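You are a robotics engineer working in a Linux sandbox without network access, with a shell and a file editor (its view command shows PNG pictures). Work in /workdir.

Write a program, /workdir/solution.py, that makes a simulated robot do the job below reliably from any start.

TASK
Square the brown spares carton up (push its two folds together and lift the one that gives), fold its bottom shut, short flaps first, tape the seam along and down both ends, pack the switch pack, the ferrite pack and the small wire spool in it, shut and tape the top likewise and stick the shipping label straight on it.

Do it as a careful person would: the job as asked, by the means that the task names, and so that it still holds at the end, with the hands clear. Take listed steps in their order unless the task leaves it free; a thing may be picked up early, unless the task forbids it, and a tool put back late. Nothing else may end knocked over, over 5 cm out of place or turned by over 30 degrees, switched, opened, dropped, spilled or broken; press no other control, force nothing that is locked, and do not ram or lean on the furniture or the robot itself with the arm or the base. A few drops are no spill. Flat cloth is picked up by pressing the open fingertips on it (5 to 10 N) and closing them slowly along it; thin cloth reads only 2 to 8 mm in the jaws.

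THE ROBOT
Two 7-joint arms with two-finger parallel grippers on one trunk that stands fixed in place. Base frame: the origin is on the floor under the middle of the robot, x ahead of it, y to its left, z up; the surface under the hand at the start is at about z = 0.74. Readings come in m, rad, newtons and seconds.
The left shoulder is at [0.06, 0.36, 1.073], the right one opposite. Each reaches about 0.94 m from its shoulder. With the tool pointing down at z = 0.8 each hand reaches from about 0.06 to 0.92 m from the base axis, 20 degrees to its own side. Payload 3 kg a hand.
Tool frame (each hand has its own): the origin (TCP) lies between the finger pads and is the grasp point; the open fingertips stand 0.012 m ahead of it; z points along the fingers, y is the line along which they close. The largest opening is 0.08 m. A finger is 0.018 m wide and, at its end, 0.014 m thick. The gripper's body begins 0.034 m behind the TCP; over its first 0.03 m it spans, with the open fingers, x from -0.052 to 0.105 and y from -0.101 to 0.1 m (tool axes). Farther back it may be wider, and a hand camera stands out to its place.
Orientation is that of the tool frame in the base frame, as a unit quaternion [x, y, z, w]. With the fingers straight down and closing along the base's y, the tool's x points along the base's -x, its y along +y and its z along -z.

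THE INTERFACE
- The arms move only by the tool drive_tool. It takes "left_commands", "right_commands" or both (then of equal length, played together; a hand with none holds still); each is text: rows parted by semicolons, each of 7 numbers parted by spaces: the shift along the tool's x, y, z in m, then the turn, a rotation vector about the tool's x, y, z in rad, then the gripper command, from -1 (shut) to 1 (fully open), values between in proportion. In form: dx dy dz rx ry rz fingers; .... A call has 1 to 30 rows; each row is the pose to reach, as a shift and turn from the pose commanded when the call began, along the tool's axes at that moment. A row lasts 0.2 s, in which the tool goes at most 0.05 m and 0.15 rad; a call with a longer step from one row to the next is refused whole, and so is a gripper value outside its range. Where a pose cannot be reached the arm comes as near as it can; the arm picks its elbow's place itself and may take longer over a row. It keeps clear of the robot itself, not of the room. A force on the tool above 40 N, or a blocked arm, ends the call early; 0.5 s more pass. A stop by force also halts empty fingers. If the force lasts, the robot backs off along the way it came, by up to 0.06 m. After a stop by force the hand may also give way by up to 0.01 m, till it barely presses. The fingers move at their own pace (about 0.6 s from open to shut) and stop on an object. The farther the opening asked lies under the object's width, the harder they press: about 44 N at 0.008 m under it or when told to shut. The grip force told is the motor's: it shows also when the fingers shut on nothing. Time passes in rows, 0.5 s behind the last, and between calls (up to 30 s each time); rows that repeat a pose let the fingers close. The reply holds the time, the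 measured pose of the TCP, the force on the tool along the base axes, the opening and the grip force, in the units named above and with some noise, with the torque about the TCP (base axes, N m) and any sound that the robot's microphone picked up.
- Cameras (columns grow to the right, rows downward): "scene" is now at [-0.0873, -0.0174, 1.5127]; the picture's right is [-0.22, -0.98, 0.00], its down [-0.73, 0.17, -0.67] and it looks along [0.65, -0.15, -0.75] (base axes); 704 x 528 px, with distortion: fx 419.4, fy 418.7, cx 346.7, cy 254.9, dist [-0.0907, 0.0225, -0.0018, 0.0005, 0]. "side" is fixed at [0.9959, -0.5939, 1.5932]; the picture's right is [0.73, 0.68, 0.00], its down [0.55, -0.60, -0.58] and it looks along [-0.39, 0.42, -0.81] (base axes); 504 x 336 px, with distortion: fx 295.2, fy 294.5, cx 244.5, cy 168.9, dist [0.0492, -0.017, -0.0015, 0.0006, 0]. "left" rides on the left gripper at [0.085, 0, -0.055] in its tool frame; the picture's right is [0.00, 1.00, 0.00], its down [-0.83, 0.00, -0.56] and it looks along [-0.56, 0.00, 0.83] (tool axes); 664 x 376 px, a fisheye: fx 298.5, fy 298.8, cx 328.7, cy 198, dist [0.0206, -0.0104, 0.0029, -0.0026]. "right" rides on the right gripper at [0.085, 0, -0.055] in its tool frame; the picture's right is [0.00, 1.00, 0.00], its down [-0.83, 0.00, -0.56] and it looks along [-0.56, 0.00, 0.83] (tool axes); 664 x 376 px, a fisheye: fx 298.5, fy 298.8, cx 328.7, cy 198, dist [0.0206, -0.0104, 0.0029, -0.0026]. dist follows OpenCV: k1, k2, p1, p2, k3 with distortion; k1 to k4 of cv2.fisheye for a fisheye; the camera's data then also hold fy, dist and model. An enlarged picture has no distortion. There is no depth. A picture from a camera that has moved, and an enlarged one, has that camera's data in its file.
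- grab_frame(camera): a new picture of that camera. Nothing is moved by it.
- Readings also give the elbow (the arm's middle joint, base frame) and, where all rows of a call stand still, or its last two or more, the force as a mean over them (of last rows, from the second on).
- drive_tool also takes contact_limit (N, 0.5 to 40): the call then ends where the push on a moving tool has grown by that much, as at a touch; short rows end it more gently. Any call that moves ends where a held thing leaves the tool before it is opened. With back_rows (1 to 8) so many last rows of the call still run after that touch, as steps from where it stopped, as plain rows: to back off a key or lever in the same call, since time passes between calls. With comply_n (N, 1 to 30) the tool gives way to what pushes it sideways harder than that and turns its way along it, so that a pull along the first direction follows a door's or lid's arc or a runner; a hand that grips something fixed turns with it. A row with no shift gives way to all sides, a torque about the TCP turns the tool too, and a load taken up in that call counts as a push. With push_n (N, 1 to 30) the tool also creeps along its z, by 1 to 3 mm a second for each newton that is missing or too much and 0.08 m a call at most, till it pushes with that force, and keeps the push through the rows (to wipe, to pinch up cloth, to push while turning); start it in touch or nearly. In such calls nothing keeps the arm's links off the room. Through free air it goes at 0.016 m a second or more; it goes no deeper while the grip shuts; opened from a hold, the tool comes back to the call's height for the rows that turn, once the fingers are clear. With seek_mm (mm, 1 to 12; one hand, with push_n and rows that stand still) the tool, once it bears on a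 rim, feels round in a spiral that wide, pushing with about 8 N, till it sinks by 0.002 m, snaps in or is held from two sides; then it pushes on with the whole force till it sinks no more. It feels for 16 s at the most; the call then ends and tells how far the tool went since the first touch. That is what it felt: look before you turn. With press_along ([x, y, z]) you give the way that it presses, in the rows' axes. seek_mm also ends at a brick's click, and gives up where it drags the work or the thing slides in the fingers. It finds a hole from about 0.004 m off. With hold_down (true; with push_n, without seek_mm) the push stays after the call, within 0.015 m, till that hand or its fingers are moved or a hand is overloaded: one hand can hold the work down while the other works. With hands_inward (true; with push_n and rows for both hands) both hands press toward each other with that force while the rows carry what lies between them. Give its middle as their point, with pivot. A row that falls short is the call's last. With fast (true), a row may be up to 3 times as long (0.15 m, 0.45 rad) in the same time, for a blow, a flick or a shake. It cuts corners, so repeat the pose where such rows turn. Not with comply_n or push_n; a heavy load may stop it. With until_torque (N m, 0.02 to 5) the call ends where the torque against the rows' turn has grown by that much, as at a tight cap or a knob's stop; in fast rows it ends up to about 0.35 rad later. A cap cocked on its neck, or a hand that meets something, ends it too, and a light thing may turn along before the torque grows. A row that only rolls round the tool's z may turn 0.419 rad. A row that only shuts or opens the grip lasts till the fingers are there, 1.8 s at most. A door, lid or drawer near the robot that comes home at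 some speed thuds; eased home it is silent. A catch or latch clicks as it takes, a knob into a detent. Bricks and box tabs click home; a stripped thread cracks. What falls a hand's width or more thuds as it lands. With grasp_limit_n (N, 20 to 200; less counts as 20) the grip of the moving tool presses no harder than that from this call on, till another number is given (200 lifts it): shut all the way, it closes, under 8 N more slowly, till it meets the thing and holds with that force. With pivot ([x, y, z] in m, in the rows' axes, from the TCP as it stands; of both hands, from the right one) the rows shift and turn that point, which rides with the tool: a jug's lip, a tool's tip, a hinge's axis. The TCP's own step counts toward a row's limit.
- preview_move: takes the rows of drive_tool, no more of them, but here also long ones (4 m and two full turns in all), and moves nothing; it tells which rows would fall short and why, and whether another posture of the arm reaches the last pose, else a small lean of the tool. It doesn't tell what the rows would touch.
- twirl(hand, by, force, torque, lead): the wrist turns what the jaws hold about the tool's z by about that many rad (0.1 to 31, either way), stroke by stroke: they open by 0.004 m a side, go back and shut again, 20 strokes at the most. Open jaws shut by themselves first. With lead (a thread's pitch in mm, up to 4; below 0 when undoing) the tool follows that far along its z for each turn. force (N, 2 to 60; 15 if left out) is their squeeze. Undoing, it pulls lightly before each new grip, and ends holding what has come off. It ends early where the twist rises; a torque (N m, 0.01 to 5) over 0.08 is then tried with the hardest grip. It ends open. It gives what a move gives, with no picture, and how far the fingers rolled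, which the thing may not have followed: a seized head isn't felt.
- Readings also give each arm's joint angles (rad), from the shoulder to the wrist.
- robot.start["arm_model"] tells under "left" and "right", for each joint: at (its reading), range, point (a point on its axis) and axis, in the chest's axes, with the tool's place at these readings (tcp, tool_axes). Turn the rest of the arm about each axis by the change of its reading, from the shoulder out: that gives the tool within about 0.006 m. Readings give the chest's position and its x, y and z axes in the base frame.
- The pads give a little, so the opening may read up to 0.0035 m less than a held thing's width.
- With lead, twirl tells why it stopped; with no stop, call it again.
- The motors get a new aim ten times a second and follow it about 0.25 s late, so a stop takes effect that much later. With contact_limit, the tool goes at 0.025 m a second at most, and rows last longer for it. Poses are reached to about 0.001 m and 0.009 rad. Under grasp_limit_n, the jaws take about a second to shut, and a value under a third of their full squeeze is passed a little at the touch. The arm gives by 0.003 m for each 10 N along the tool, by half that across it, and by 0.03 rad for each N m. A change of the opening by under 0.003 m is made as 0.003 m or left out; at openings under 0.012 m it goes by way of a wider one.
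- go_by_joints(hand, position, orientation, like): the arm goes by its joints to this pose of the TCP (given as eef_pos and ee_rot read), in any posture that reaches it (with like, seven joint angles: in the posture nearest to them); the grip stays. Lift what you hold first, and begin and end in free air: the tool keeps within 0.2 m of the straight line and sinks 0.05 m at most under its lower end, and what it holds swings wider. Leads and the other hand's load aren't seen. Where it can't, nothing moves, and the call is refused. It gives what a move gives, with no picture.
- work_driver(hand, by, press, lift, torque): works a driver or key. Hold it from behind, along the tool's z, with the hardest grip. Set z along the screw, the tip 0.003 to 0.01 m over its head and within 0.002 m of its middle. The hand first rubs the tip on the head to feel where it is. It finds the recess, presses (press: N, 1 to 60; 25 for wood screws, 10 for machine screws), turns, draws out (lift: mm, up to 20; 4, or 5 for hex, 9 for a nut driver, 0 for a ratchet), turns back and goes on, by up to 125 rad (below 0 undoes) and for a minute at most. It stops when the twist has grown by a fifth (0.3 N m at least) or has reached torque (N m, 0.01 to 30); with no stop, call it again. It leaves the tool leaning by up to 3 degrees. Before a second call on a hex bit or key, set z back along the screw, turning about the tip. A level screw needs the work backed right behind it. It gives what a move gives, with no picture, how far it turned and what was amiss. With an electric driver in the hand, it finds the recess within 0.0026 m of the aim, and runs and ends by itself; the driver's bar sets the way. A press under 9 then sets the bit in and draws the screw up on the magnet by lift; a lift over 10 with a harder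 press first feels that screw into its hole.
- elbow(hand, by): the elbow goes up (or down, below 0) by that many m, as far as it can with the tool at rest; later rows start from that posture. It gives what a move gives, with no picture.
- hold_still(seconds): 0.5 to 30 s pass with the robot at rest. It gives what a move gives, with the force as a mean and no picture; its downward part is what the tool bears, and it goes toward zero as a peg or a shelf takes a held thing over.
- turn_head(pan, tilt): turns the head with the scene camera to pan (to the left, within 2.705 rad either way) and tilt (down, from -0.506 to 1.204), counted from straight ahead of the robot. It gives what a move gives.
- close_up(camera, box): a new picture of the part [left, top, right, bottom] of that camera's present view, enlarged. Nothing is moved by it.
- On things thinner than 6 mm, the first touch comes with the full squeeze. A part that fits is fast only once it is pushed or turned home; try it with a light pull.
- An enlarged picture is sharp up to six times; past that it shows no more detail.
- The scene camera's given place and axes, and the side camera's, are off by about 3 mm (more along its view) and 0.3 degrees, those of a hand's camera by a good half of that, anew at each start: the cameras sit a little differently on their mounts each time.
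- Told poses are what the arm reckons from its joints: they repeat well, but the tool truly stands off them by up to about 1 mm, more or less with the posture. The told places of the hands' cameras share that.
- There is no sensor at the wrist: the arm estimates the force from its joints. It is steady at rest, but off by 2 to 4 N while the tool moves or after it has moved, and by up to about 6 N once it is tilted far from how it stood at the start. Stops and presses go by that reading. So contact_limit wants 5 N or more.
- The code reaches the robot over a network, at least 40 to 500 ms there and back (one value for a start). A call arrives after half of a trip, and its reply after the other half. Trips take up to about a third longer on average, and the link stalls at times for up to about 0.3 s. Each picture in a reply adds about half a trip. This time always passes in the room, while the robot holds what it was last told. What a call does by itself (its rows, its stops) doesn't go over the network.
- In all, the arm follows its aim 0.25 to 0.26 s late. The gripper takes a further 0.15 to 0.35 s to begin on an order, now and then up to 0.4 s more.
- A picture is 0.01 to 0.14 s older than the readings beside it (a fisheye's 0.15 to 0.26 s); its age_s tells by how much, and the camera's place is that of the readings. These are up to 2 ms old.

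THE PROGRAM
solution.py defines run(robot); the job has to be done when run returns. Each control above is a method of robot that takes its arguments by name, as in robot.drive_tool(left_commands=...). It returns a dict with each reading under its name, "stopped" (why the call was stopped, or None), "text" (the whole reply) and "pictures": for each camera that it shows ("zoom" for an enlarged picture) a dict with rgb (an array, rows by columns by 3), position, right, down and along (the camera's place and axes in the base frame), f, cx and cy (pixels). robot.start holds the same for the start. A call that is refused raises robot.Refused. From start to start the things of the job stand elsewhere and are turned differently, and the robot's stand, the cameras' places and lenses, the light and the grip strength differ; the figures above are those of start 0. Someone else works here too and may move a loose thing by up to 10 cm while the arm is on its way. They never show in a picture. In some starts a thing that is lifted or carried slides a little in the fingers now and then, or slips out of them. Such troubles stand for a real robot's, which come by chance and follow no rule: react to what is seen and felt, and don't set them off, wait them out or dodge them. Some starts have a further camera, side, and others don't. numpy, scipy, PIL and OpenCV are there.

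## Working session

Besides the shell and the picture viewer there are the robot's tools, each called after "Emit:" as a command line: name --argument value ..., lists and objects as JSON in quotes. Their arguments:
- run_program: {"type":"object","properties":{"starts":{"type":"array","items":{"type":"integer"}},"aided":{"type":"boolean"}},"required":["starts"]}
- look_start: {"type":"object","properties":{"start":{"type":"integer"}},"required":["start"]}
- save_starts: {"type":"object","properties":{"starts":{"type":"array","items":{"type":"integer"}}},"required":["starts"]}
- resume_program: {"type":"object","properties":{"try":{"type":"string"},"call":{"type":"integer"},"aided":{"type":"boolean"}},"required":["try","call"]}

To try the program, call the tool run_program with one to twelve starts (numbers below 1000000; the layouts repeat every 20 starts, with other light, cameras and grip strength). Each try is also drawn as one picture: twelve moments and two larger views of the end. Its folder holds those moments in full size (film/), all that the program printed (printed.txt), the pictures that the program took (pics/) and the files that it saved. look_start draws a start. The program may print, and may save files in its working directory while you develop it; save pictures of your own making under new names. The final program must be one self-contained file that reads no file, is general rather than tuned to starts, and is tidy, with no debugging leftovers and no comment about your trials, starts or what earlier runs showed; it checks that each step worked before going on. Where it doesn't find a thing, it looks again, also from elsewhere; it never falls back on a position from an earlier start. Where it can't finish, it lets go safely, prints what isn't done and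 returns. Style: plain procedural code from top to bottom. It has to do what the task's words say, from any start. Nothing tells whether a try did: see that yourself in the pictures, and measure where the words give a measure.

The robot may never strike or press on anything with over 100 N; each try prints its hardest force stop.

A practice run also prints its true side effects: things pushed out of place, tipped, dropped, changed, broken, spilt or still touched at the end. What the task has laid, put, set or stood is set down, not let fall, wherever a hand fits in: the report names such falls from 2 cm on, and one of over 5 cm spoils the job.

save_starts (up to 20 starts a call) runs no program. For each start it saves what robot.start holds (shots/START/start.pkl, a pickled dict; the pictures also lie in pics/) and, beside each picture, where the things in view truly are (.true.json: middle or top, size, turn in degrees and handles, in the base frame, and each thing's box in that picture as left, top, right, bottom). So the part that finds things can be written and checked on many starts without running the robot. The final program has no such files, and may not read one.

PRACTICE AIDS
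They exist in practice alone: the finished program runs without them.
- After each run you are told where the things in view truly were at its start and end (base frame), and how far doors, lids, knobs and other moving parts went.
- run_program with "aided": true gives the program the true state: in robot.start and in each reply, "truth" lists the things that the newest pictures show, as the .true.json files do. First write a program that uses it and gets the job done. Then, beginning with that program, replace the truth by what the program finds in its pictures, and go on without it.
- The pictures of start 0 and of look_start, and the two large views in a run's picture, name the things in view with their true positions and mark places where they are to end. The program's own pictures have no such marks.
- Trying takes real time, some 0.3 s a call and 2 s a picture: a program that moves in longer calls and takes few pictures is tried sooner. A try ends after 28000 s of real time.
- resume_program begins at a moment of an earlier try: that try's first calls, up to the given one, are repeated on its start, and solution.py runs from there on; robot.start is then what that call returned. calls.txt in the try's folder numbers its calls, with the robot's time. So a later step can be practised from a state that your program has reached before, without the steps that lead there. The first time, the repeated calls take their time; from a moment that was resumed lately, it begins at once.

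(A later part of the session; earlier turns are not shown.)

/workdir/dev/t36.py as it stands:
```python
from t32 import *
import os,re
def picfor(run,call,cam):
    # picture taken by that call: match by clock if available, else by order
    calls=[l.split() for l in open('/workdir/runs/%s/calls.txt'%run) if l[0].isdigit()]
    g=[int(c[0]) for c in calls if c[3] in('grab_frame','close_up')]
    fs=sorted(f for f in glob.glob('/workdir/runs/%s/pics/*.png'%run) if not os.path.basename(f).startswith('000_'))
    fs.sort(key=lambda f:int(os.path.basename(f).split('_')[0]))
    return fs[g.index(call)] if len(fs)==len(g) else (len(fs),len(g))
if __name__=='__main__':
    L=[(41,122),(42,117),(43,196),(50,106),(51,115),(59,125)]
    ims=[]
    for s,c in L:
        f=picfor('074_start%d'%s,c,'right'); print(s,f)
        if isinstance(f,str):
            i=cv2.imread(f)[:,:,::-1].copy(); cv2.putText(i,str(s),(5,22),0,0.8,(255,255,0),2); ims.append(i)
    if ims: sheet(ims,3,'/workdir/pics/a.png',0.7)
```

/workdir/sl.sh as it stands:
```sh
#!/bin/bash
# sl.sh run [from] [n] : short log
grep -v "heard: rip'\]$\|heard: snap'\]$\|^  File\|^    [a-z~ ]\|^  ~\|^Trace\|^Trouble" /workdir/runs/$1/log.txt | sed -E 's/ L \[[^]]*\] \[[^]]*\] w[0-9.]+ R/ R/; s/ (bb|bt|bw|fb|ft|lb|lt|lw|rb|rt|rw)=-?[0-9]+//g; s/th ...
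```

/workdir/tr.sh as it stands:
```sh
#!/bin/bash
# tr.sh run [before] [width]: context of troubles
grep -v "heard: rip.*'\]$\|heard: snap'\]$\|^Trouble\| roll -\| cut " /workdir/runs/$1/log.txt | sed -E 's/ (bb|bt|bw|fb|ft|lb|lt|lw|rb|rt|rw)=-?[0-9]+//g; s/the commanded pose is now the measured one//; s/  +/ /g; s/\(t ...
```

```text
truly, parts that move: brown spares carton back top flap turns from 90 (shut) to 0 (open) degrees: 0 at the start, -103.7 to 5.5 on the way, -52.9 at the end; brown spares carton back wall turns from 90 (shut) to 0 (open) degrees: 178 at the start, 45 to 178 on the way, 92.3 at the end; brown spares carton front top flap turns from 90 (shut) to 0 (open) degrees: 0 at the start, -105.3 to 2.5 on the way, -53.8 at the end; brown spares carton left top flap turns from 90 (shut) to 0 (open) degrees: 0 at the start, -1.8 to 0 on the way, -1.3 at the end; brown spares carton right wall turns from 90 (shut) to 0 (open) degrees: 2 at the start, 2 to 135 on the way, 87.7 at the end; brown spares carton left wall turns from 90 (shut) to 0 (open) degrees: 2 at the start, 2 to 135 on the way, 87.7 at the end; brown spares carton back bottom flap turns from 90 (shut) to 0 (open) degrees: 0 at the start, -102.5 to 90.3 on the way, 90.1 at the end; brown spares carton front bottom flap turns from 90 (shut) to 0 (open) degrees: 0 at the start, -103.5 to 90.3 on the way, 90.1 at the end
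TROUBLE a move ended early (stopped in row 4 (right hand): the held thing left the tool; the commanded pose is #118
TROUBLE a move ended early (stopped in row 7 (left hand): the held thing left the tool; the commanded pose is  #274
TROUBLE a move ended early (stopped in row 4 (left hand): the force on the tool passed its limit at 45 N (the  #320
TROUBLE a move ended early (stopped in row 5 (left hand): the force on the tool passed its limit at 54 N (the  #341
TROUBLE a move ended early (stopped in row 4 (left hand): the force on the tool passed its limit at 48 N (the  #362
TROUBLE a move ended early (stopped in row 5 (left hand): the force on the tool passed its limit at 55 N (the  #383
TROUBLE a move ended early (stopped in row 5 (left hand): the force on the tool passed its limit at 62 N (the  #404
GAVE UP at 5 packing the ferrite pack

start 82: the program ran to its end; ended at 822 s after 417 calls; force stops 0; side effects: none; picture: runs/085_start82/film.png
truly, at the start (base frame, m): brown spares carton middle [0.657, -0.102, 0.742], turned -90.0 degrees; switch pack middle [0.578, 0.098, 0.757], turned -85.0 degrees; brown spares carton inside top [0.618, -0.102, 0.818], turned -90.0 degrees; ferrite pack middle [0.686, 0.108, 0.756], turned 153.0 degrees; small wire spool middle [0.577, 0.198, 0.756], turned 100.0 degrees; shipping label middle [0.791, 0.18, 0.815], turned -90.0 degrees; brown spares carton back bottom flap middle [0.573, -0.251, 0.751], turned to 0.0 degrees (shut 90.0, open 0.0); brown spares carton back wall middle [0.657, -0.252, 0.751], turned to 178.0 degrees (shut 90.0, open 0.0); brown spares carton front bottom flap middle [0.573, -0.102, 0.742], turned to 0.0 degrees (shut 90.0, open 0.0); brown spares carton left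 bottom flap middle [0.577, -0.066, 0.748], turned to 0.0 degrees (shut 90.0, open 0.0); brown spares carton back top flap middle [0.741, -0.252, 0.751], turned to 0.0 degrees (shut 90.0, open 0.0); brown spares carton left wall middle [0.657, -0.067, 0.748], turned to 2.0 degrees (shut 90.0, open 0.0); brown spares carton front top flap middle [0.741, -0.102, 0.742], turned to 0.0 degrees (shut 90.0, open 0.0); brown spares carton left top flap middle [0.737, -0.067, 0.748], turned to 0.0 degrees (shut 90.0, open 0.0); label feeder middle [0.824, 0.18, 0.777], turned -90.0 degrees; red tape gun middle [0.731, -0.531, 0.769], turned 6.0 degrees
truly, at the end (base frame, m): brown spares carton middle [0.63, -0.234, 0.787], turned -173.0 degrees; shipping label middle [0.614, -0.125, 0.835], turned -83.0 degrees
truly, parts that move: brown spares carton back bottom flap turns from 90 (shut) to 0 (open) degrees: 0 at the start, -103.7 to 90.3 on the way, 90 at the end; brown spares carton back wall turns from 90 (shut) to 0 (open) degrees: 178 at the start, 45 to 178 on the way, 92.3 at the end; brown spares carton front bottom flap turns from 90 (shut) to 0 (open) degrees: 0 at the start, -104.1 to 90.3 on the way, 90 at the end; brown spares carton left bottom flap turns from 90 (shut) to 0 (open) degrees: 0 at the start, 0 to 90 on the way, 89.7 at the end; brown spares carton back top flap turns from 90 (shut) to 0 (open) degrees: 0 at the start, -103.1 to 90.3 on the way, 90.2 at the end; brown spares carton left wall turns from 90 (shut) to 0 (open) degrees: 2 at the start, 2 to 135 on the way, 87.7 at the end; brown spares carton front top flap turns from 90 (shut) to 0 (open) degrees: 0 at the start, -104.8 to 90.3 on the way, 90.2 at the end; brown spares carton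 left top flap turns from 90 (shut) to 0 (open) degrees: 0 at the start, -2.1 to 91.9 on the way, 89.8 at the end

start 88: the program ran to its end; ended at 553 s after 286 calls; force stops 0; side effects: none; picture: runs/085_start88/film.png
truly, at the start (base frame, m): brown spares carton middle [0.452, -0.062, 0.742], turned -71.0 degrees; switch pack middle [0.337, 0.142, 0.757], turned -177.0 degrees; brown spares carton inside top [0.415, -0.075, 0.818], turned -71.0 degrees; ferrite pack middle [0.47, 0.241, 0.756], turned -9.0 degrees; small wire spool middle [0.416, 0.338, 0.756], turned 71.0 degrees; shipping label middle [0.593, 0.262, 0.815], turned -102.0 degrees; brown spares carton left wall middle [0.441, -0.029, 0.748], turned to 2.0 degrees (shut 90.0, open 0.0); brown spares carton left top flap middle [0.516, -0.003, 0.748], turned to 0.0 degrees (shut 90.0, open 0.0); brown spares carton front top flap middle [0.531, -0.035, 0.742], turned to 0.0 degrees (shut 90.0, open 0.0); brown spares carton left bottom flap middle [0.365, -0.055, 0.748], turned to 0.0 degrees (shut 90.0, open 0.0); brown spares carton front bottom flap middle [0.373, -0.09, 0.742], turned to 0.0 degrees (shut 90.0, open 0.0); brown spares carton back wall middle [0.501, -0.204, 0.751], turned to 178.0 degrees (shut 90.0, open 0.0); brown spares carton back top flap middle [0.58, -0.176, 0.751], turned to 0.0 degrees (shut 90.0, open 0.0); brown spares carton back bottom flap middle [0.422, -0.231, 0.751], turned to 0.0 degrees (shut 90.0, open 0.0); label feeder middle [0.625, 0.255, 0.777], turned -102.0 degrees; carton leaflet middle [0.838, -0.016, 0.873], turned -89.0 degrees
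truly, at the end (base frame, m): brown spares carton middle [0.534, -0.19, 0.861], turned 29.0 degrees; switch pack middle [0.337, 0.142, 0.757], turned -177.0 degrees; brown spares carton inside top [0.497, -0.123, 0.901], turned 29.0 degrees; ferrite pack middle [0.47, 0.241, 0.756], turned -9.0 degrees; small wire spool middle [0.416, 0.338, 0.756], turned 71.0 degrees; shipping label middle [0.593, 0.262, 0.815], turned -102.0 degrees; red tape gun middle [0.496, -0.421, 0.769], turned 18.0 degrees; brown spares carton left wall middle [0.402, -0.175, 0.861], turned to 87.4 degrees (shut 90.0, open 0.0); brown spares carton left bottom flap middle [0.436, -0.158, 0.903], turned to 89.9 degrees (shut 90.0, open 0.0); brown spares carton left top flap middle [0.401, -0.175, 0.782], turned to -1.3 degrees (shut 90.0, open 0.0); brown spares carton front bottom flap middle [0.516, -0.157, 0.907], turned to 90.2 degrees (shut 90.0, open 0.0); brown spares carton front top flap middle [0.534, -0.19, 0.778], turned to 0.7 degrees (shut 90.0, open 0.0); yellow tray middle [0.64, -0.647, 0.752], turned -85.0 degrees; white test lead middle [0.461, -0.811, 0.743]; brown spares carton back bottom flap middle [0.484, -0.086, 0.907], turned to 90.2 degrees (shut 90.0, open 0.0); white lead plug middle [0.583, -0.785, 0.747], turned -90.0 degrees
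truly, parts that move: brown spares carton left wall turns from 90 (shut) to 0 (open) degrees: 2 at the start, 2 to 135 on the way, 87.4 at the end; brown spares carton left top flap turns from 90 (shut) to 0 (open) degrees: 0 at the start, -1.5 to 0 on the way, -1.3 at the end; brown spares carton front top flap turns from 90 (shut) to 0 (open) degrees: 0 at the start, -2.1 to 2 on the way, 0.7 at the end; brown spares carton left bottom flap turns from 90 (shut) to 0 (open) degrees: 0 at the start, 0 to 90.6 on the way, 89.9 at the end; brown spares carton front bottom flap turns from 90 (shut) to 0 (open) degrees: 0 at the start, -104.1 to 90.3 on the way, 90.2 at the end; brown spares carton back wall turns from 90 (shut) to 0 (open) degrees: 178 at the start, 45 to 178 on the way, 92.6 at the end; brown spares carton back top flap turns from 90 (shut) to 0 (open) degrees: 0 at the start, -1.4 to 6.3 on the way, 0.8 at the end; brown spares carton back bottom flap turns from 90 (shut) to 0 (open) degrees: 0 at the start, -102.7 to 90.3 on the way, 90.2 at the end
TROUBLE a move ended early (out of reach) #151
TROUBLE the tape gun does not lie as it lay #161
TROUBLE a move ended early (stopped in row 12 (right hand): the held thing left the tool; the commanded pose i #189
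TROUBLE a move ended early (out of reach) #230
TROUBLE a move ended early (out of reach) #239
GAVE UP at 2 shutting and taping the bottom
TROUBLE a move ended early (out of reach) #248
TROUBLE a move ended early (out of reach) #257
TROUBLE a move ended early (out of reach) #266
TROUBLE a move ended early (out of reach) #275
TROUBLE a move ended early (out of reach) #284

start 89: the program ran to its end; ended at 916 s after 492 calls; force stops 2, the hardest at 40 N; side effects: none; picture: runs/085_start89/film.png
truly, at the start (base frame, m): brown spares carton middle [0.581, -0.181, 0.742], turned -95.0 degrees; switch pack middle [0.463, 0.105, 0.757], turned -64.0 degrees; brown spares carton inside top [0.542, -0.177, 0.818], turned -95.0 degrees; ferrite pack middle [0.576, 0.118, 0.756], turned -87.0 degrees; small wire spool middle [0.498, 0.235, 0.756], turned 98.0 degrees; shipping label middle [0.664, 0.177, 0.815], turned -84.0 degrees; label feeder middle [0.697, 0.181, 0.777], turned -84.0 degrees; brown spares carton left wall middle [0.584, -0.146, 0.748], turned to 2.0 degrees (shut 90.0, open 0.0); brown spares carton back wall middle [0.567, -0.33, 0.751], turned to 178.0 degrees (shut 90.0, open 0.0); brown spares carton left top flap middle [0.664, -0.154, 0.748], turned to 0.0 degrees (shut 90.0, open 0.0); brown spares carton front top flap middle [0.664, -0.189, 0.742], turned to 0.0 degrees (shut 90.0, open 0.0); brown spares carton back top flap middle [0.65, -0.338, 0.751], turned to 0.0 degrees (shut 90.0, open 0.0); brown spares carton left bottom flap middle [0.505, -0.139, 0.748], turned to 0.0 degrees (shut 90.0, open 0.0); brown spares carton front bottom flap middle [0.497, -0.173, 0.742], turned to 0.0 degrees (shut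 90.0, open 0.0); brown spares carton back bottom flap middle [0.484, -0.322, 0.751], turned to 0.0 degrees (shut 90.0, open 0.0); brown spares carton right wall middle [0.564, -0.365, 0.744], turned to 2.0 degrees (shut 90.0, open 0.0)
truly, at the end (base frame, m): brown spares carton middle [0.57, -0.326, 0.787], turned -159.0 degrees; shipping label middle [0.525, -0.225, 0.835], turned -69.0 degrees
truly, parts that move: brown spares carton left wall turns from 90 (shut) to 0 (open) degrees: 2 at the start, 2 to 135 on the way, 87.8 at the end; brown spares carton back wall turns from 90 (shut) to 0 (open) degrees: 178 at the start, 45 to 178 on the way, 92.2 at the end; brown spares carton left top flap turns from 90 (shut) to 0 (open) degrees: 0 at the start, -1.9 to 90.8 on the way, 89.9 at the end; brown spares carton front top flap turns from 90 (shut) to 0 (open) degrees: 0 at the start, -105.5 to 90.3 on the way, 90.2 at the end; brown spares carton back top flap turns from 90 (shut) to 0 (open) degrees: 0 at the start, -104.2 to 90.3 on the way, 90.2 at the end; brown spares carton left bottom flap turns from 90 (shut) to 0 (open) degrees: 0 at the start, 0 to 90 on the way, 89.7 at the end; brown spares carton front bottom flap turns from 90 (shut) to 0 (open) degrees: 0 at the start, -103 to 90.3 on the way, 90 at the end; brown spares carton back bottom flap turns from 90 (shut) to 0 (open) degrees: 0 at the start, -102.6 to 90.3 on the way, 90 at the end
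TROUBLE a move ended early (out of reach) #80
TROUBLE a move ended early (stopped in row 4 (left hand): the force on the tool passed its limit at 40 N (the  #262

start 90: the program ran to its end; ended at 815 s after 425 calls; force stops 1, the hardest at 40 N; side effects: none; picture: runs/085_start90/film.png
truly, at the start (base frame, m): brown spares carton middle [0.666, -0.152, 0.742], turned -95.0 degrees; switch pack middle [0.546, 0.003, 0.757], turned 57.0 degrees; brown spares carton inside top [0.627, -0.149, 0.818], turned -95.0 degrees; ferrite pack middle [0.648, 0.058, 0.756], turned -79.0 degrees; small wire spool middle [0.649, 0.176, 0.756], turned 84.0 degrees; shipping label middle [0.776, 0.142, 0.815], turned -114.0 degrees; brown spares carton back bottom flap middle [0.569, -0.294, 0.751], turned to 0.0 degrees (shut 90.0, open 0.0); brown spares carton back wall middle [0.652, -0.302, 0.751], turned to 178.0 degrees (shut 90.0, open 0.0); brown spares carton front bottom flap middle [0.583, -0.145, 0.742], turned to 0.0 degrees (shut 90.0, open 0.0); brown spares carton left bottom flap middle [0.59, -0.11, 0.748], turned to 0.0 degrees (shut 90.0, open 0.0); brown spares carton back top flap middle [0.736, -0.309, 0.751], turned to 0.0 degrees (shut 90.0, open 0.0); brown spares carton left wall middle [0.67, -0.117, 0.748], turned to 2.0 degrees (shut 90.0, open 0.0); brown spares carton front top flap middle [0.75, -0.16, 0.742], turned to 0.0 degrees (shut 90.0, open 0.0); brown spares carton left top flap middle [0.749, -0.125, 0.748], turned to 0.0 degrees (shut 90.0, open 0.0)
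truly, at the end (base frame, m): brown spares carton middle [0.639, -0.301, 0.787], turned -175.0 degrees; shipping label middle [0.632, -0.19, 0.835], turned -85.0 degrees
truly, parts that move: brown spares carton back bottom flap turns from 90 (shut) to 0 (open) degrees: 0 at the start, -102.8 to 90.3 on the way, 90 at the end; brown spares carton back wall turns from 90 (shut) to 0 (open) degrees: 178 at the start, 45 to 178 on the way, 92.1 at the end; brown spares carton front bottom flap turns from 90 (shut) to 0 (open) degrees: 0 at the start, -102.9 to 90.3 on the way, 90 at the end; brown spares carton left bottom flap turns from 90 (shut) to 0 (open) degrees: 0 at the start, 0 to 90 on the way, 89.7 at the end; brown spares carton back top flap turns from 90 (shut) to 0 (open) degrees: 0 at the start, -104.2 to 90.3 on the way, 90.2 at the end; brown spares carton left wall turns from 90 (shut) to 0 (open) degrees: 2 at the start, 2 to 135 on the way, 87.9 at the end; brown spares carton front top flap turns from 90 (shut) to 0 (open) degrees: 0 at the start, -105.5 to 90.3 on the way, 90.2 at the end; brown spares carton left top flap turns from 90 (shut) to 0 (open) degrees: 0 at the start, -2 to 93.1 on the way, 89.9 at the end

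start 96: the program ran to its end; ended at 832 s after 449 calls; force stops 0; side effects: none; picture: runs/085_start96/film.png
truly, at the start (base frame, m): brown spares carton middle [0.479, -0.062, 0.742], turned -93.0 degrees; switch pack middle [0.417, 0.214, 0.757], turned -89.0 degrees; brown spares carton inside top [0.44, -0.06, 0.818], turned -93.0 degrees; ferrite pack middle [0.513, 0.177, 0.756], turned -108.0 degrees; small wire spool middle [0.454, 0.323, 0.756], turned 88.0 degrees; shipping label middle [0.605, 0.289, 0.815], turned -95.0 degrees; label feeder middle [0.638, 0.286, 0.777], turned -95.0 degrees; brown spares carton back top flap middle [0.555, -0.216, 0.751], turned to 0.0 degrees (shut 90.0, open 0.0); brown spares carton front top flap middle [0.563, -0.066, 0.742], turned to 0.0 degrees (shut 90.0, open 0.0); brown spares carton left top flap middle [0.561, -0.031, 0.748], turned to 0.0 degrees (shut 90.0, open 0.0); brown spares carton right top flap middle [0.55, -0.251, 0.744], turned to -0.0 degrees (shut 90.0, open 0.0); brown spares carton back wall middle [0.472, -0.211, 0.751], turned to 178.0 degrees (shut 90.0, open 0.0); brown spares carton left wall middle [0.481, -0.027, 0.748], turned to 2.0 degrees (shut 90.0, open 0.0); brown spares carton right wall middle [0.47, -0.247, 0.744], turned to 2.0 degrees (shut 90.0, open 0.0); carton leaflet middle [0.88, -0.137, 0.873], turned -86.0 degrees; brown spares carton back bottom flap middle [0.388, -0.207, 0.751], turned to 0.0 degrees (shut 90.0, open 0.0)
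truly, at the end (base frame, m): brown spares carton middle [0.547, -0.206, 0.787], turned -155.0 degrees; shipping label middle [0.495, -0.103, 0.835], turned -65.0 degrees
truly, parts that move: brown spares carton back top flap turns from 90 (shut) to 0 (open) degrees: 0 at the start, -105 to 90.3 on the way, 90.2 at the end; brown spares carton front top flap turns from 90 (shut) to 0 (open) degrees: 0 at the start, -106.2 to 90.3 on the way, 90.1 at the end; brown spares carton left top flap turns from 90 (shut) to 0 (open) degrees: 0 at the start, -1.5 to 91 on the way, 89.8 at the end; brown spares carton right top flap turns from 90 (shut) to 0 (open) degrees: -0 at the start, -0 to 91.2 on the way, 89.8 at the end; brown spares carton back wall turns from 90 (shut) to 0 (open) degrees: 178 at the start, 45 to 178 on the way, 92.5 at the end; brown spares carton left wall turns from 90 (shut) to 0 (open) degrees: 2 at the start, 2 to 135 on the way, 87.5 at the end; brown spares carton right wall turns from 90 (shut) to 0 (open) degrees: 2 at the start, 2 to 135 on the way, 87.5 at the end; brown spares carton back bottom flap turns from 90 (shut) to 0 (open) degrees: 0 at the start, -104.1 to 90.3 on the way, 90 at the end
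```

```bash
cd /workdir; grep -n "tape \|TROUBLE\|handle" runs/085_start83/log.txt | cut -c1-200 | head -30; for s in 99 88 96 80 81 87; do echo $s; grep  " tape [-0-9n]" runs/085_start$s/log.txt | cut -c1-200; done
```

```text
1:STEP 0 finding the carton and the tape gun #0
3:  see#2 tape gun/0 s q0.85 (0.529 -0.609) -16 0 ERR 5.6 -10.5 -0.1 0.0 [t0:0.41]
42:== lay_tape  #113 t=260
43:  see#117 tape gun/0 r q0.94 (0.523 -0.596) -15 0 ERR 0.3 2.1 0.8 0.0 [t1:0.45 t3:0.40]
44:  see#119 tape gun/0 r q0.87 (0.524 -0.596) -15 0 ERR 0.7 2.4 0.7 0.0 [t3:0.49 t1:0.46]
45:  #125 handle 4.9 -0.0091 grip 34
75:  #156 handle 4.8 -0.0083 grip 34
77:  see#164 tape gun/0 r q0.94 (0.523 -0.593) -15 0 ERR 0.6 2.1 0.4 0.0 [t1:0.45 t3:0.36]
80:  #178 tape 1 1 0 -0 1 1 1 2 3 5 7 14 15 14 / 11 10 10 10 10 8 9 8 6 4 2 14 15 14
82:#179 TROUBLE the tape has a gap t=400 L [0.4477 0.1415 1.1116] [-0.5  0.7  0.2] w0.0798 R [ 0.6343 -0.2451  0.9768] [-0.4 -0.2 -0.1] w0.0800 ([0.532, -0.34, 0.861], 23.0, 90) bb=90 bt=2 bw=92 fb=90
83:Trouble: the tape has a gap.
88:  #205 tape 1 -1 -0 -0 0 1 1 2 3 5 6 14 15 15 / 11 10 10 10 10 9 8 7 5 3 1 14 14 14
94:== lay_tape  #224 t=508
95:  see#228 tape gun/0 r q0.94 (0.523 -0.593) -15 0 ERR 0.9 2.0 0.4 0.0 [t1:0.42 t3:0.29]
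96:  see#230 tape gun/0 r q0.88 (0.524 -0.593) -15 0 ERR 1.7 1.7 0.4 0.0 [t1:0.45 t2:0.09]
97:  #236 handle 5.2 -0.0099 grip 34
127:  #266 handle 5.2 -0.0084 grip 34
129:  see#274 tape gun/0 r q0.93 (0.524 -0.590) -14 0 ERR 0.5 2.6 1.2 0.0 [t1:0.51 t3:0.34]
132:  #288 tape 2 0 1 0 -0 0 1 2 4 5 7 12 14 14 / 11 11 9 9 9 10 9 8 6 4 2 14 14 14
134:#289 TROUBLE the tape has a gap t=648 L [0.4515 0.14   1.1157] [-0.6  0.4 -0.7] w0.0798 R [ 0.6345 -0.2444  0.9771] [-1.8 -0.3  0.4] w0.0800 ([0.532, -0.341, 0.861], 23.0, 90) bb=90 bt=2 bw=92 fb=
135:Trouble: the tape has a gap.
143:== lay_tape  #321 t=723
144:  see#325 tape gun/0 r q0.92 (0.524 -0.590) -14 0 ERR 0.6 2.5 1.2 0.0 [t1:0.47 t2:0.31]
145:  see#327 tape gun/0 r q0.88 (0.525 -0.590) -14 0 ERR 1.4 2.4 1.2 0.0 [t3:0.47 t1:0.33]
146:  #333 handle 5.1 -0.0095 grip 34
177:  #365 handle 5.4 -0.0076 grip 34
179:  see#373 tape gun/0 r q0.94 (0.523 -0.587) -13 0 ERR 0.2 2.4 1.0 0.0 [t1:0.48 t3:0.47]
182:  #387 tape 2 0 0 -0 -0 1 1 2 4 6 6 14 16 15 / 12 10 10 9 10 8 8 8 6 5 1 13 12 14
184:#388 TROUBLE the tape has a gap t=866 L [0.45   0.1393 1.1153] [-0.6  1.6 -0.4] w0.0798 R [ 0.6351 -0.2453  0.9771] [-0.5  0.1 -0.6] w0.0800 ([0.533, -0.342, 0.861], 23.0, 90) bb=90 bt=1 bw=92 fb=
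185:Trouble: the tape has a gap.
99
  #178 tape 3 2 3 4 3 4 4 5 6 8 9 16 15 16 / 11 9 9 9 9 8 8 7 4 3 -0 13 13 13
  #205 tape 2 2 2 2 3 4 4 5 6 8 10 14 14 14 / 11 10 9 9 8 8 7 5 4 2 -1 12 12 13
  #288 tape 3 3 2 3 4 4 4 6 6 9 9 15 14 14 / 10 10 10 10 8 8 8 8 5 2 -1 12 14 12
  #492 tape 8 7 6 6 5 5 5 6 5 8 9 14 15 14 / 10 9 9 10 10 9 8 8 5 2 -0 12 14 14
88
96
  #176 tape 2 0 -0 -0 -0 0 1 2 3 4 6 13 14 15 / 11 10 10 10 10 10 11 11 12 11 10 15 14 14
  #380 tape 5 4 3 2 1 1 2 2 3 4 6 14 13 14 / 10 10 10 10 10 10 10 9 8 6 4 14 15 14
80
  #174 tape 2 2 1 1 2 2 3 3 4 4 6 15 15 14 / 8 9 9 9 9 10 10 11 12 12 12 14 13 14
  #442 tape 6 5 5 4 3 3 2 3 4 4 6 13 13 13 / 8 8 9 9 10 10 11 11 12 13 14 13 13 13
81
  #230 tape 3 -0 0 1 1 0 1 2 4 3 4 13 13 13 / 14 9 10 10 10 9 10 9 8 7 5 14 15 1
87
  #182 tape -1 -1 -1 -1 -1 -1 -0 1 2 2 3 14 14 14 / 9 8 9 8 9 8 9 9 9 8 7 15 14 15
```

```bash
cd /workdir; ./tr.sh 085_start86 12 250 | head -32; echo; ./tr.sh 085_start89 6 250
```

```text
#47 pinched t=86 L [ 0.5434 -0.2272 0.9649] [ 0.8 -0.9 -1.1] w0.0033 R [ 0.6022 -0.3124 0.9644] [0.6 0.3 1.2] w0.0033 ([0.519, -0.323, 0.862], 8.0, 90)
#49 bent t=91 L [ 0.4234 -0.1996 0.9513] [ 8.6 -2.4 -1.4] w0.0033 R [ 0.7227 -0.3387 0.9516] [-9.2 0.8 6.6] w0.0033 ([0.635, -0.315, 0.862], 9.0, 90)
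 see#56 standing/0 lrs q0.88 (0.572 -0.269) 8 89 0 1 -20 -21 ERR 0.3 0.9 0.0 0.6 0.3 0.5 -0.6 -0.9 
STEP 2 shutting and taping the bottom #56
== spread_long_flaps #56 t=100
 see#66 standing/0 lrs q0.87 (0.570 -0.270) 9 87 1 -0 -53 -52 ERR -1.4 1.1 -0.4 0.8 0.7 -0.2 -0.9 0.1 
== crease_short_flaps #66 t=120
 see#77 standing/0 lrs q0.89 (0.575 -0.273) 7 87 51 48 -53 -52 ERR -0.1 -0.0 -0.6 0.4 6.2 3.1 -1.3 0.1 
== fold_long_flaps #77 t=143
#83 short flaps held t=156 L [ 0.5091 -0.0775 1.026 ] [ 0.6 -0.9 -1.1] w0.0798 R [ 0.6155 -0.3086 0.9099] [-3.2 -1.7 17.2] w0.0597 ([0.581, -0.348, 0.861], 8.0, 90)
 >>#85 ['left hand out of reach, approached as far as the arm can: row 20 (row 20: joint 1 at its end (1 is at the shoulder); short by 0.007 m and 0.0 rad)']
 fold_long_flaps:1038 < shut:1309
#86 TROUBLE  (out of reach) t=163 L [ 0.5274 -0.2115 0.9634] [-1.1 1.3 -0.3] w0.0798 R [ 0.6154 -0.31 0.9078] [-2. -2.2 12.6] w0.0597 ([0.581, -0.348, 0.861], 8.0, 90)
== let_go #86 t=163
 see#99 standing/0 lrs q0.84 (0.577 -0.295) 7 90 88 88 4 -52 ERR -1.3 0.3 0.1 0.4 38.4 36.3 0.2 0.2 [s0:0.63 s0:0.61]
== spread_long_flaps #99 t=190
 >>#102 ['stopped in row 22 (left hand): the force on the tool passed its limit at 51 N ; ']
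 spread_long_flaps:984 < shut:1307
#103 TROUBLE  (stopped in row 22 (left hand): the force on the tool passed its limit at 51 N ; ) t=201 L [ 0.563 -0.1704 0.9507] [0.6 0.3 4.3] w0.0000 R [ 0.5925 -0.4234 0.9245] [-0.4 0.2 1.7] w0.0000 ([0.554, -0.32, 0.862], 7.0, 90)
== let_go #103 t=201
 see#116 standing/0 lrs q0.92 (0.558 -0.241) 7 81 89 87 -9 -52 ERR -0.1 0.8 -0.0 0.2 39.3 36.7 -0.8 0.7 [s0:0.38 s0:0.35]
== spread_long_flaps #116 t=222
 >>#119 ['stopped in row 22 (left hand): the force on the tool passed its limit at 45 N ; ']
 spread_long_flaps:984 < shut:1307
#120 TROUBLE  (stopped in row 22 (left hand): the force on the tool passed its limit at 45 N ; ) t=233 L [ 0.5446 -0.1161 0.9505] [ 0. -0.4 4.7] w0.0009 R [ 0.5735 -0.3683 0.9264] [-0.7 -0.9 1.1] w0.0000 ([0.546, -0.264, 0.862], 6.0, 90)
== let_go #120 t=233
 see#133 standing/0 lrs q0.85 (0.552 -0.184) 7 80 90 87 -10 -52 ERR -0.0 0.8 -0.2 0.0 40.1 36.5 -0.9 0.6 [s0:0.24 s0:0.22]
== spread_long_flaps #133 t=254
 >>#136 ['stopped in row 21 (left hand): the force on the tool passed its limit at 48 N ; ']
 spread_long_flaps:984 < shut:1307
#137 TROUBLE  (stopped in row 21 (left hand): the force on the tool passed its limit at 48 N ; ) t=265 L [ 0.5389 -0.0588 0.9512] [0.2 0. 5. ] w0.0000 R [ 0.5673 -0.3106 0.9292] [ 0.3 -1.4 0.9] w0.0000 ([0.54, -0.204, 0.861], 6.0, 90)
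== let_go #137 t=265

STEP 2 shutting and taping the bottom #67
== spread_long_flaps #67 t=122
 see#77 standing/0 lrs q0.78 (0.536 -0.256) 17 89 0 0 -53 -53 ERR 0.2 0.6 -0.7 1.2 0.1 0.1 -1.1 -0.6 
== crease_short_flaps #77 t=145
 >>#80 ['left hand out of reach, approached as far as the arm can: row 12 (row 12: the arm would meet the other arm; short by 0.033 m and 0.0 rad)']
 bring:388 < crease_short_flaps:998 < shut:1308
#81 TROUBLE  (out of reach) t=153 L [ 0.3945 -0.2347 1.0277] [1.1 0.7 0.5] w0.0000 R [ 0.6734 -0.2417 1.0334] [-0.3 0.1 0.7] w0.0000 ([0.557, -0.33, 0.861], 18.0, 90)
--
 see#258 ferrite pack/1 l q1.00 (0.576 0.117) 92 ERR -0.4 -0.5 -0.6 [f0:0.85 f2:0.60]
== draw_clear ferrite pack #258 t=487
 plan? draw_clear 0.02 
 >>#261 ['stopped in row 13 (left hand): the force on the tool passed its limit at 40 N ; ']
 >>#262 ['stopped in row 4 (left hand): the force on the tool passed its limit at 40 N ; ']
 slide:812 < draw_clear:824 < pack:1421
#263 TROUBLE  (stopped in row 4 (left hand): the force on the tool passed its limit at 40 N ; ) t=498 L [0.578 0.1091 0.786 ] [0.1 2.1 1.5] w0.0165 R [ 0.3999 -0.6 1.1499] [-0.3 -0.6 -0.3] w0.0798 ([0.562, -0.327, 0.787], -162.0, 90)
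```

```bash
cd /workdir; ./sl.sh 085_start87 1 400 210 | sed -n '/STEP 4/,$p' | head -70; grep -h "force on" runs/085_start90/log.txt | cut -c1-200;  grep -B3 -A3 "force on" runs/085_start90/log.txt | cut -c1-160
```

```text
STEP 4 packing the switch pack #212
 see#213 shipping label/0 s q0.81 (0.678 0.272) 21 ERR -4.2 2.4 -0.8 [s0:0.12]
 see#214 switch pack/0 s q1.00 (0.453 0.165) 109 ERR -1.1 4.2 -0.4 [s0:0.28 s1:0.32]
 see#218 switch pack/0 l q1.00 (0.453 0.163) 109 ERR -1.1 1.9 0.1 [s1:0.93 s2:0.59]
 see#219 switch pack/0 l q1.00 (0.453 0.163) 109 ERR -1.1 1.9 0.1 [s1:0.96 s2:0.59]
 see#221 switch pack/0 l q1.00 (0.454 0.163) 109 ERR -0.4 1.7 0.0 [s1:0.98 s2:0.70]
#225 gripped t=469 R [ 0.4004 -0.6 1.1498] [-0.4 1.1 -1.3] w0.0801 ([0.56, -0.177, 0.787], -163.0, 90)
#230 inside t=479 R [ 0.4001 -0.6 1.15 ] [-0.8 1.4 -0.3] w0.0801 ([0.56, -0.177, 0.787], -163.0, 90)
 see#236 standing/0 lrs q0.81 (0.534 -0.104) 16 93 1 -2 -55 -54 ERR -0.8 0.3 -0.6 0.3 -0.5 -0.8 -1.3 0.4 
 #236 inside switch pack 562
STEP 5 packing the ferrite pack #236
 see#237 ferrite pack/1 s q1.00 (0.572 0.230) 103 ERR 2.8 4.9 -0.3 [f0:0.50 f0:0.26]
 see#241 ferrite pack/1 l q1.00 (0.568 0.227) 103 ERR -1.1 2.0 0.1 [f0:0.82 f2:0.63]
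== draw_clear ferrite pack #241 t=499
 plan? draw_clear 0.13 
 >>#247 ['stopped in row 3 (left hand): the force on the tool passed its limit at 40 N ; ']
 slide:812 < draw_clear:824 < pack:1421
#248 TROUBLE a move ended early (stopped in row 3 (left hand): the force on the tool passed its limit at 40 N ; ) t=517 R [ 0.4 -0.6 1.1501] [ 0. 0.7 -1.4] w0.0801 ([0.56, -0.177, 0.787], -163.0, 90)
== let_go #248 t=517
 see#261 standing/0 lrs q0.81 (0.534 -0.104) 16 93 0 -2 -55 -54 ERR -0.9 0.2 -0.5 0.2 -0.6 -0.8 -1.3 0.3 
 #261 inside ferrite pack 0
 see#262 ferrite pack/1 s q1.00 (0.573 0.228) 101 ERR 3.3 3.6 -1.6 [f0:0.40 f0:0.04]
 see#266 ferrite pack/1 l q1.00 (0.569 0.225) 103 ERR -0.5 1.5 0.1 [f0:0.82 f2:0.63]
== draw_clear ferrite pack #266 t=552
 plan? draw_clear 0.13 
 see#277 ferrite pack/1 l q1.00 (0.514 0.225) 102 ERR -1.2 2.0 -0.5 [f0:0.82 f2:0.80]
 see#279 ferrite pack/1 l q1.00 (0.514 0.224) 102 ERR -0.7 1.4 -0.5 [f0:0.79 f2:0.53]
#283 gripped t=591 R [ 0.4001 -0.6 1.1501] [-0.3 -0.2 -0.3] w0.0801 ([0.56, -0.177, 0.787], -163.0, 90)
#288 inside t=601 R [ 0.4 -0.6001 1.1501] [-0.1 0.5 0. ] w0.0801 None
 see#294 standing/0 lrs q0.81 (0.533 -0.105) 16 93 0 -2 -55 -54 ERR -1.0 -0.0 -0.6 0.4 -0.5 -1.0 -1.2 0.3 
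 #294 inside ferrite pack 436
STEP 6 packing the small wire spool #294
 see#295 small wire spool/0 s q1.00 (0.489 0.337) 30 ERR -0.1 3.7 0.0 [s0:0.00 s1:0.00]
 see#299 small wire spool/0 l q1.00 (0.487 0.334) 30 ERR -2.3 1.5 0.0 [s1:0.21]
 see#300 small wire spool/0 l q1.00 (0.487 0.334) 30 ERR -2.2 1.3 0.0 [s1:0.19]
 see#302 small wire spool/0 l q1.00 (0.487 0.334) 30 ERR -2.3 1.5 0.0 [s1:0.30]
#306 gripped t=631 R [ 0.4 -0.5996 1.15 ] [-1.1 1.3 -1.6] w0.0801 ([0.56, -0.177, 0.787], -163.0, 90)
 >>#308 ['heard: thud', 'stopped in row 12 (left hand): the held thing left the tool; ']
 pack:1431
#309 TROUBLE a move ended early (stopped in row 12 (left hand): the held thing left the tool; ) t=636 R [ 0.3999 -0.6 1.1499] [-0.3 0.5 -1.4] w0.0801 ([0.56, -0.177, 0.787], -163.0, 90)
== let_go #309 t=636
 see#322 standing/0 lrs q0.81 (0.534 -0.104) 16 93 0 -2 -55 -54 ERR -0.8 0.3 -0.6 0.3 -0.6 -0.8 -1.4 0.3 
 #322 inside small wire spool 0
 see#323 small wire spool/0 s q1.00 (0.556 0.069) -0 ERR 2.3 5.2 0.0 [s0:0.00 s1:0.00]
 see#327 small wire spool/0 l q1.00 (0.552 0.066) -0 ERR -1.6 2.1 0.0 [s1:0.15]
== draw_clear small wire spool #327 t=668
 plan? draw_clear 0.01 
 see#334 small wire spool/0 l q1.00 (0.552 0.066) -27 ERR -1.5 2.2 0.0 [s0:0.07 s1:0.06]
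 see#336 small wire spool/0 l q1.00 (0.553 0.066) -27 ERR -0.5 2.2 0.0 [s1:0.23]
 pack:1424
#337 TROUBLE the hand has no room at the small wire spool t=694 R [ 0.3996 -0.6002 1.1496] [-0.1 0.5 -1.3] w0.0801 ([0.557, -0.184, 0.787], -165.0, 90)
== let_go #337 t=694
 see#350 standing/0 lrs q0.80 (0.532 -0.111) 15 93 0 -2 -55 -54 ERR -1.6 -0.3 -0.2 0.2 -0.7 -0.8 -1.4 0.3 
 #350 inside small wire spool 0
 see#351 small wire spool/0 s q1.00 (0.556 0.069) 15 ERR 2.5 5.1 0.0 [s0:0.00 s1:0.00]
 see#355 small wire spool/0 l q1.00 (0.554 0.066) 15 ERR -0.1 2.5 0.0 [s1:0.17]
== draw_clear small wire spool #355 t=728
 plan? draw_clear 0.10 
 see#366 small wire spool/0 l q1.00 (0.562 0.070) -21 ERR -1.0 1.7 0.0 [s0:0.07 s1:0.07]
 see#368 small wire spool/0 l q1.00 (0.564 0.069) -21 ERR 0.7 0.9 0.0 [s1:0.33]
 pack:1424
#369 TROUBLE the hand has no room at the small wire spool t=762 R [ 0.3998 -0.6002 1.1501] [-0.9 1.6 -0.3] w0.0801 ([0.547, -0.201, 0.787], -163.0, 90)
== let_go #369 t=762
 see#382 standing/0 lrs q0.83 (0.520 -0.128) 17 93 0 -2 -49 -54 ERR -1.5 0.8 -0.3 0.4 -0.5 -0.8 -0.8 0.2 
 #382 inside small wire spool 0
 see#383 small wire spool/0 s q1.00 (0.563 0.072) 15 ERR -0.0 4.2 0.0 [s0:0.00 s1:0.00]
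 see#387 small wire spool/0 l q1.00 (0.563 0.070) 15 ERR -0.4 2.1 0.0 [s1:0.19]
== draw_clear small wire spool #387 t=796
 plan? draw_clear 0.01 
 see#394 small wire spool/0 l q1.00 (0.562 0.070) -21 ERR 0.2 1.8 0.0 [s0:0.33 s1:0.22]
   >>#220 ['stopped in row 12 (left hand): the force on the tool passed its limit at 40 N (the readings are from after the stop); the commanded pose is now the measured one']
  see#217 ferrite pack/1 l q1.00 (0.649 0.060) 101 ERR 1.1 1.7 -0.4 [f0:0.82 f2:0.80]
== draw_clear ferrite pack #217 t=421
  plan? draw_clear 0.01 
   >>#220 ['stopped in row 12 (left hand): the force on the tool passed its limit at 40 N (the readings are from after the stop); the commanded pose is now the 
  see#224 ferrite pack/1 l q1.00 (0.618 0.041) 101 ERR 1.9 1.4 -0.5 [f0:0.82 f2:0.80]
  see#226 ferrite pack/1 l q1.00 (0.617 0.041) 101 ERR 1.4 1.0 -0.5 [f0:0.76 f2:0.55]
#230 gripped t=445 L [0.6173 0.0405 0.7742] [ 0.2 -2.5  0. ] w0.0495 R [ 0.3998 -0.6     1.1503] [0.7 1.2 0.8] w0.0797 ([0.629, -0.301, 0.787], -179.0, 90) bb=9
```

```bash
cd /workdir; ./sl.sh 085_start81 1 400 210 | sed -n '/STEP 4/,$p' | head -50; sed -n '258,264p' runs/085_start89/calls.txt | cut -c1-700
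```

```text
STEP 4 packing the switch pack #259
 see#260 shipping label/0 s q0.95 (0.598 0.090) 4 ERR 2.7 2.4 0.6 [s0:0.10]
 see#261 switch pack/0 s q1.00 (0.408 -0.050) 120 ERR 6.3 2.0 0.3 [s0:0.22 s1:0.20]
 see#265 switch pack/0 l q1.00 (0.403 -0.052) 120 ERR 0.8 0.1 0.4 [s1:0.96 s2:0.72]
 see#266 switch pack/0 l q1.00 (0.403 -0.052) 120 ERR 0.6 0.3 0.3 [s1:0.96 s2:0.70]
 see#268 switch pack/0 l q1.00 (0.403 -0.052) 120 ERR 1.0 -0.1 0.3 [s1:1.00 s2:0.69]
#272 gripped t=563 R [ 0.4004 -0.5999 1.15 ] [ 1.2 -0.3 -0.1] w0.0797 ([0.547, -0.331, 0.787], -163.0, 90)
 >>#274 ['heard: thud', 'stopped in row 7 (left hand): the held thing left the tool; ']
 pack:1431
#275 TROUBLE a move ended early (stopped in row 7 (left hand): the held thing left the tool; ) t=567 R [ 0.4004 -0.6 1.1499] [ 1.4 -0.5 -0.5] w0.0797 ([0.547, -0.331, 0.787], -163.0, 90)
== let_go #275 t=567
 see#288 standing/0 lrs q0.79 (0.523 -0.259) 17 93 -0 -1 -55 -50 ERR 1.3 -0.6 -0.0 0.5 -1.2 0.2 -1.7 3.8 
 #288 inside switch pack 0
 see#289 switch pack/0 s q1.00 (0.429 -0.072) 118 ERR 6.1 3.2 0.3 [s0:0.17 s3:0.26]
 see#293 switch pack/0 l q1.00 (0.423 -0.075) 118 ERR 0.2 0.3 0.3 [s2:0.72 s1:0.72]
 see#294 switch pack/0 l q1.00 (0.423 -0.075) 118 ERR 0.2 0.4 0.3 [s1:0.93 s2:0.70]
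 see#296 switch pack/0 l q1.00 (0.423 -0.075) 118 ERR 0.4 0.2 0.2 [s1:0.98 s2:0.70]
#300 gripped t=607 R [ 0.4002 -0.6004 1.1501] [0.6 0.6 0.1] w0.0797 ([0.547, -0.331, 0.787], -163.0, 90)
#305 inside t=617 R [ 0.4001 -0.6003 1.1502] [0.8 0.6 0.4] w0.0797 ([0.547, -0.331, 0.787], -163.0, 90)
 see#313 standing/0 lrs q0.79 (0.523 -0.259) 17 93 -0 -1 -55 -50 ERR 1.5 -0.8 -0.0 0.5 -1.4 0.1 -1.7 3.7 
 #313 inside switch pack 515
STEP 5 packing the ferrite pack #313
 see#314 ferrite pack/1 s q1.00 (0.565 -0.053) 134 ERR 12.6 2.7 0.1 [f0:0.65 f0:0.29]
 see#318 ferrite pack/1 l q1.00 (0.554 -0.056) 134 ERR 1.6 0.5 0.1 [f0:0.82 f2:0.78]
== draw_clear ferrite pack #318 t=640
 plan? draw_clear 0.00 
 >>#320 ['stopped in row 4 (left hand): the force on the tool passed its limit at 45 N ; ']
 slide:810 < draw_clear:824 < pack:1421
#321 TROUBLE a move ended early (stopped in row 4 (left hand): the force on the tool passed its limit at 45 N ; ) t=647 R [ 0.4 -0.6004 1.1499] [ 0.4 0.8 -0.7] w0.0797 ([0.547, -0.331, 0.787], -163.0, 90)
== let_go #321 t=647
 see#334 standing/0 lrs q0.79 (0.523 -0.260) 17 93 -0 -1 -55 -50 ERR 1.3 -1.0 0.0 0.3 -1.1 0.1 -1.7 3.8 
 #334 inside ferrite pack 0
 see#335 ferrite pack/1 s q1.00 (0.562 -0.053) 135 ERR 9.8 2.8 1.1 [f0:0.62 f0:0.06]
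 see#339 ferrite pack/1 l q1.00 (0.553 -0.055) 134 ERR 1.1 0.6 0.0 [f0:0.82 f2:0.80]
== draw_clear ferrite pack #339 t=679
 plan? draw_clear 0.01 
 >>#341 ['stopped in row 5 (left hand): the force on the tool passed its limit at 54 N ; ']
 slide:810 < draw_clear:824 < pack:1421
#342 TROUBLE a move ended early (stopped in row 5 (left hand): the force on the tool passed its limit at 54 N ; ) t=685 R [ 0.4003 -0.6002 1.1503] [0.8 0.4 0.1] w0.0797 ([0.547, -0.331, 0.787], -163.0, 90)
== let_go #342 t=685
 see#355 standing/0 lrs q0.78 (0.523 -0.259) 17 93 0 -1 -55 -50 ERR 1.6 -0.5 -0.0 0.5 -0.9 0.2 -1.7 3.7 
 #355 inside ferrite pack 0
 see#356 ferrite pack/1 s q1.00 (0.562 -0.053) 135 ERR 10.0 2.7 1.4 [f0:0.62 f0:0.06]
 see#360 ferrite pack/1 l q1.00 (0.553 -0.056) 134 ERR 0.9 0.4 0.0 [f0:0.82 f2:0.80]
== draw_clear ferrite pack #360 t=716
 plan? draw_clear 0.01 
 >>#362 ['stopped in row 4 (left hand): the force on the tool passed its limit at 48 N ; ']
 slide:810 < draw_clear:824 < pack:1421
#363 TROUBLE a move ended early (stopped in row 4 (left hand): the force on the tool passed its limit at 48 N ; ) t=722 R [ 0.4001 -0.6007 1.1501] [ 2.6 -1. 0.5] w0.0797 ([0.547, -0.331, 0.787], -163.0, 90)
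== let_go #363 t=722
258 487.0 s grab_frame
259 491.8 s drive_tool
260 493.5 s drive_tool
261 496.6 s drive_tool
262 497.8 s drive_tool
263 497.8 s grab_frame
264 499.4 s hold_still
```

```bash
cd /workdir/dev; cat pv.py | head -30; python3 pv.py 3 0.9 085_81:321,342 085_87:248,335,369 085_89:263
```

```text
# pv.py cols scale run:call run:call ... -> /workdir/pics/a.png
import sys
from t36 import *
ims=[]
for a in sys.argv[3:]:
    r,c=a.split(':'); r=r if 'start' in r else r.replace('_','_start')
    for c in c.split(','):
        f=picfor(r,int(c),0); i=cv2.imread(f)[:,:,::-1].copy(); i=cv2.resize(i,None,fx=376/i.shape[0],fy=376/i.shape[0]); cv2.putText(i,'%s #%s'%(r[-2:],c),(5,22),0,0.7,(255,255,0),2); ims.append(i)
sheet(ims,int(sys.argv[1]),'/workdir/pics/a.png',float(sys.argv[2]))Traceback (most recent call last):
  File "/workdir/dev/pv.py", line 8, in <module>
    f=picfor(r,int(c),0); i=cv2.imread(f)[:,:,::-1].copy(); i=cv2.resize(i,None,fx=376/i.shape[0],fy=376/i.shape[0]); cv2.putText(i,'%s #%s'%(r[-2:],c),(5,22),0,0.7,(255,255,0),2); ims.append(i)
  File "/workdir/dev/t36.py", line 9, in picfor
    return fs[g.index(call)] if len(fs)==len(g) else (len(fs),len(g))
              ~~~~~~~^^^^^^
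ValueError: 335 is not in list
```

View /workdir/pics/a.png

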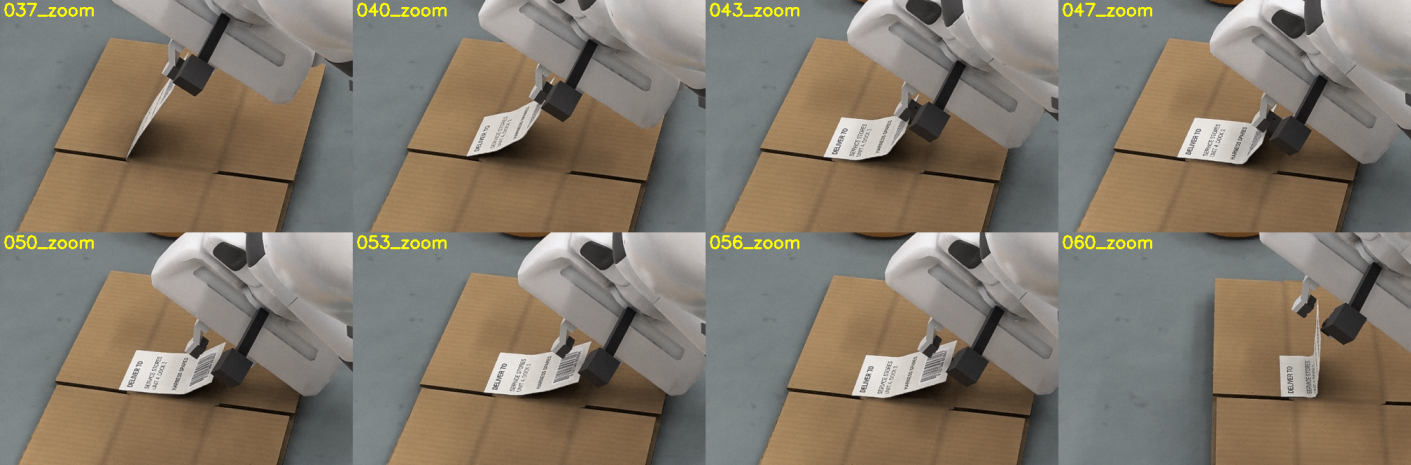

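```bash
cd /workdir/dev; python3 pv.py 3 0.95 085_81:321,318,342 085_87:248,327,337 085_87:369 085_89:263 085_87:241
```

```text
(no output)
```

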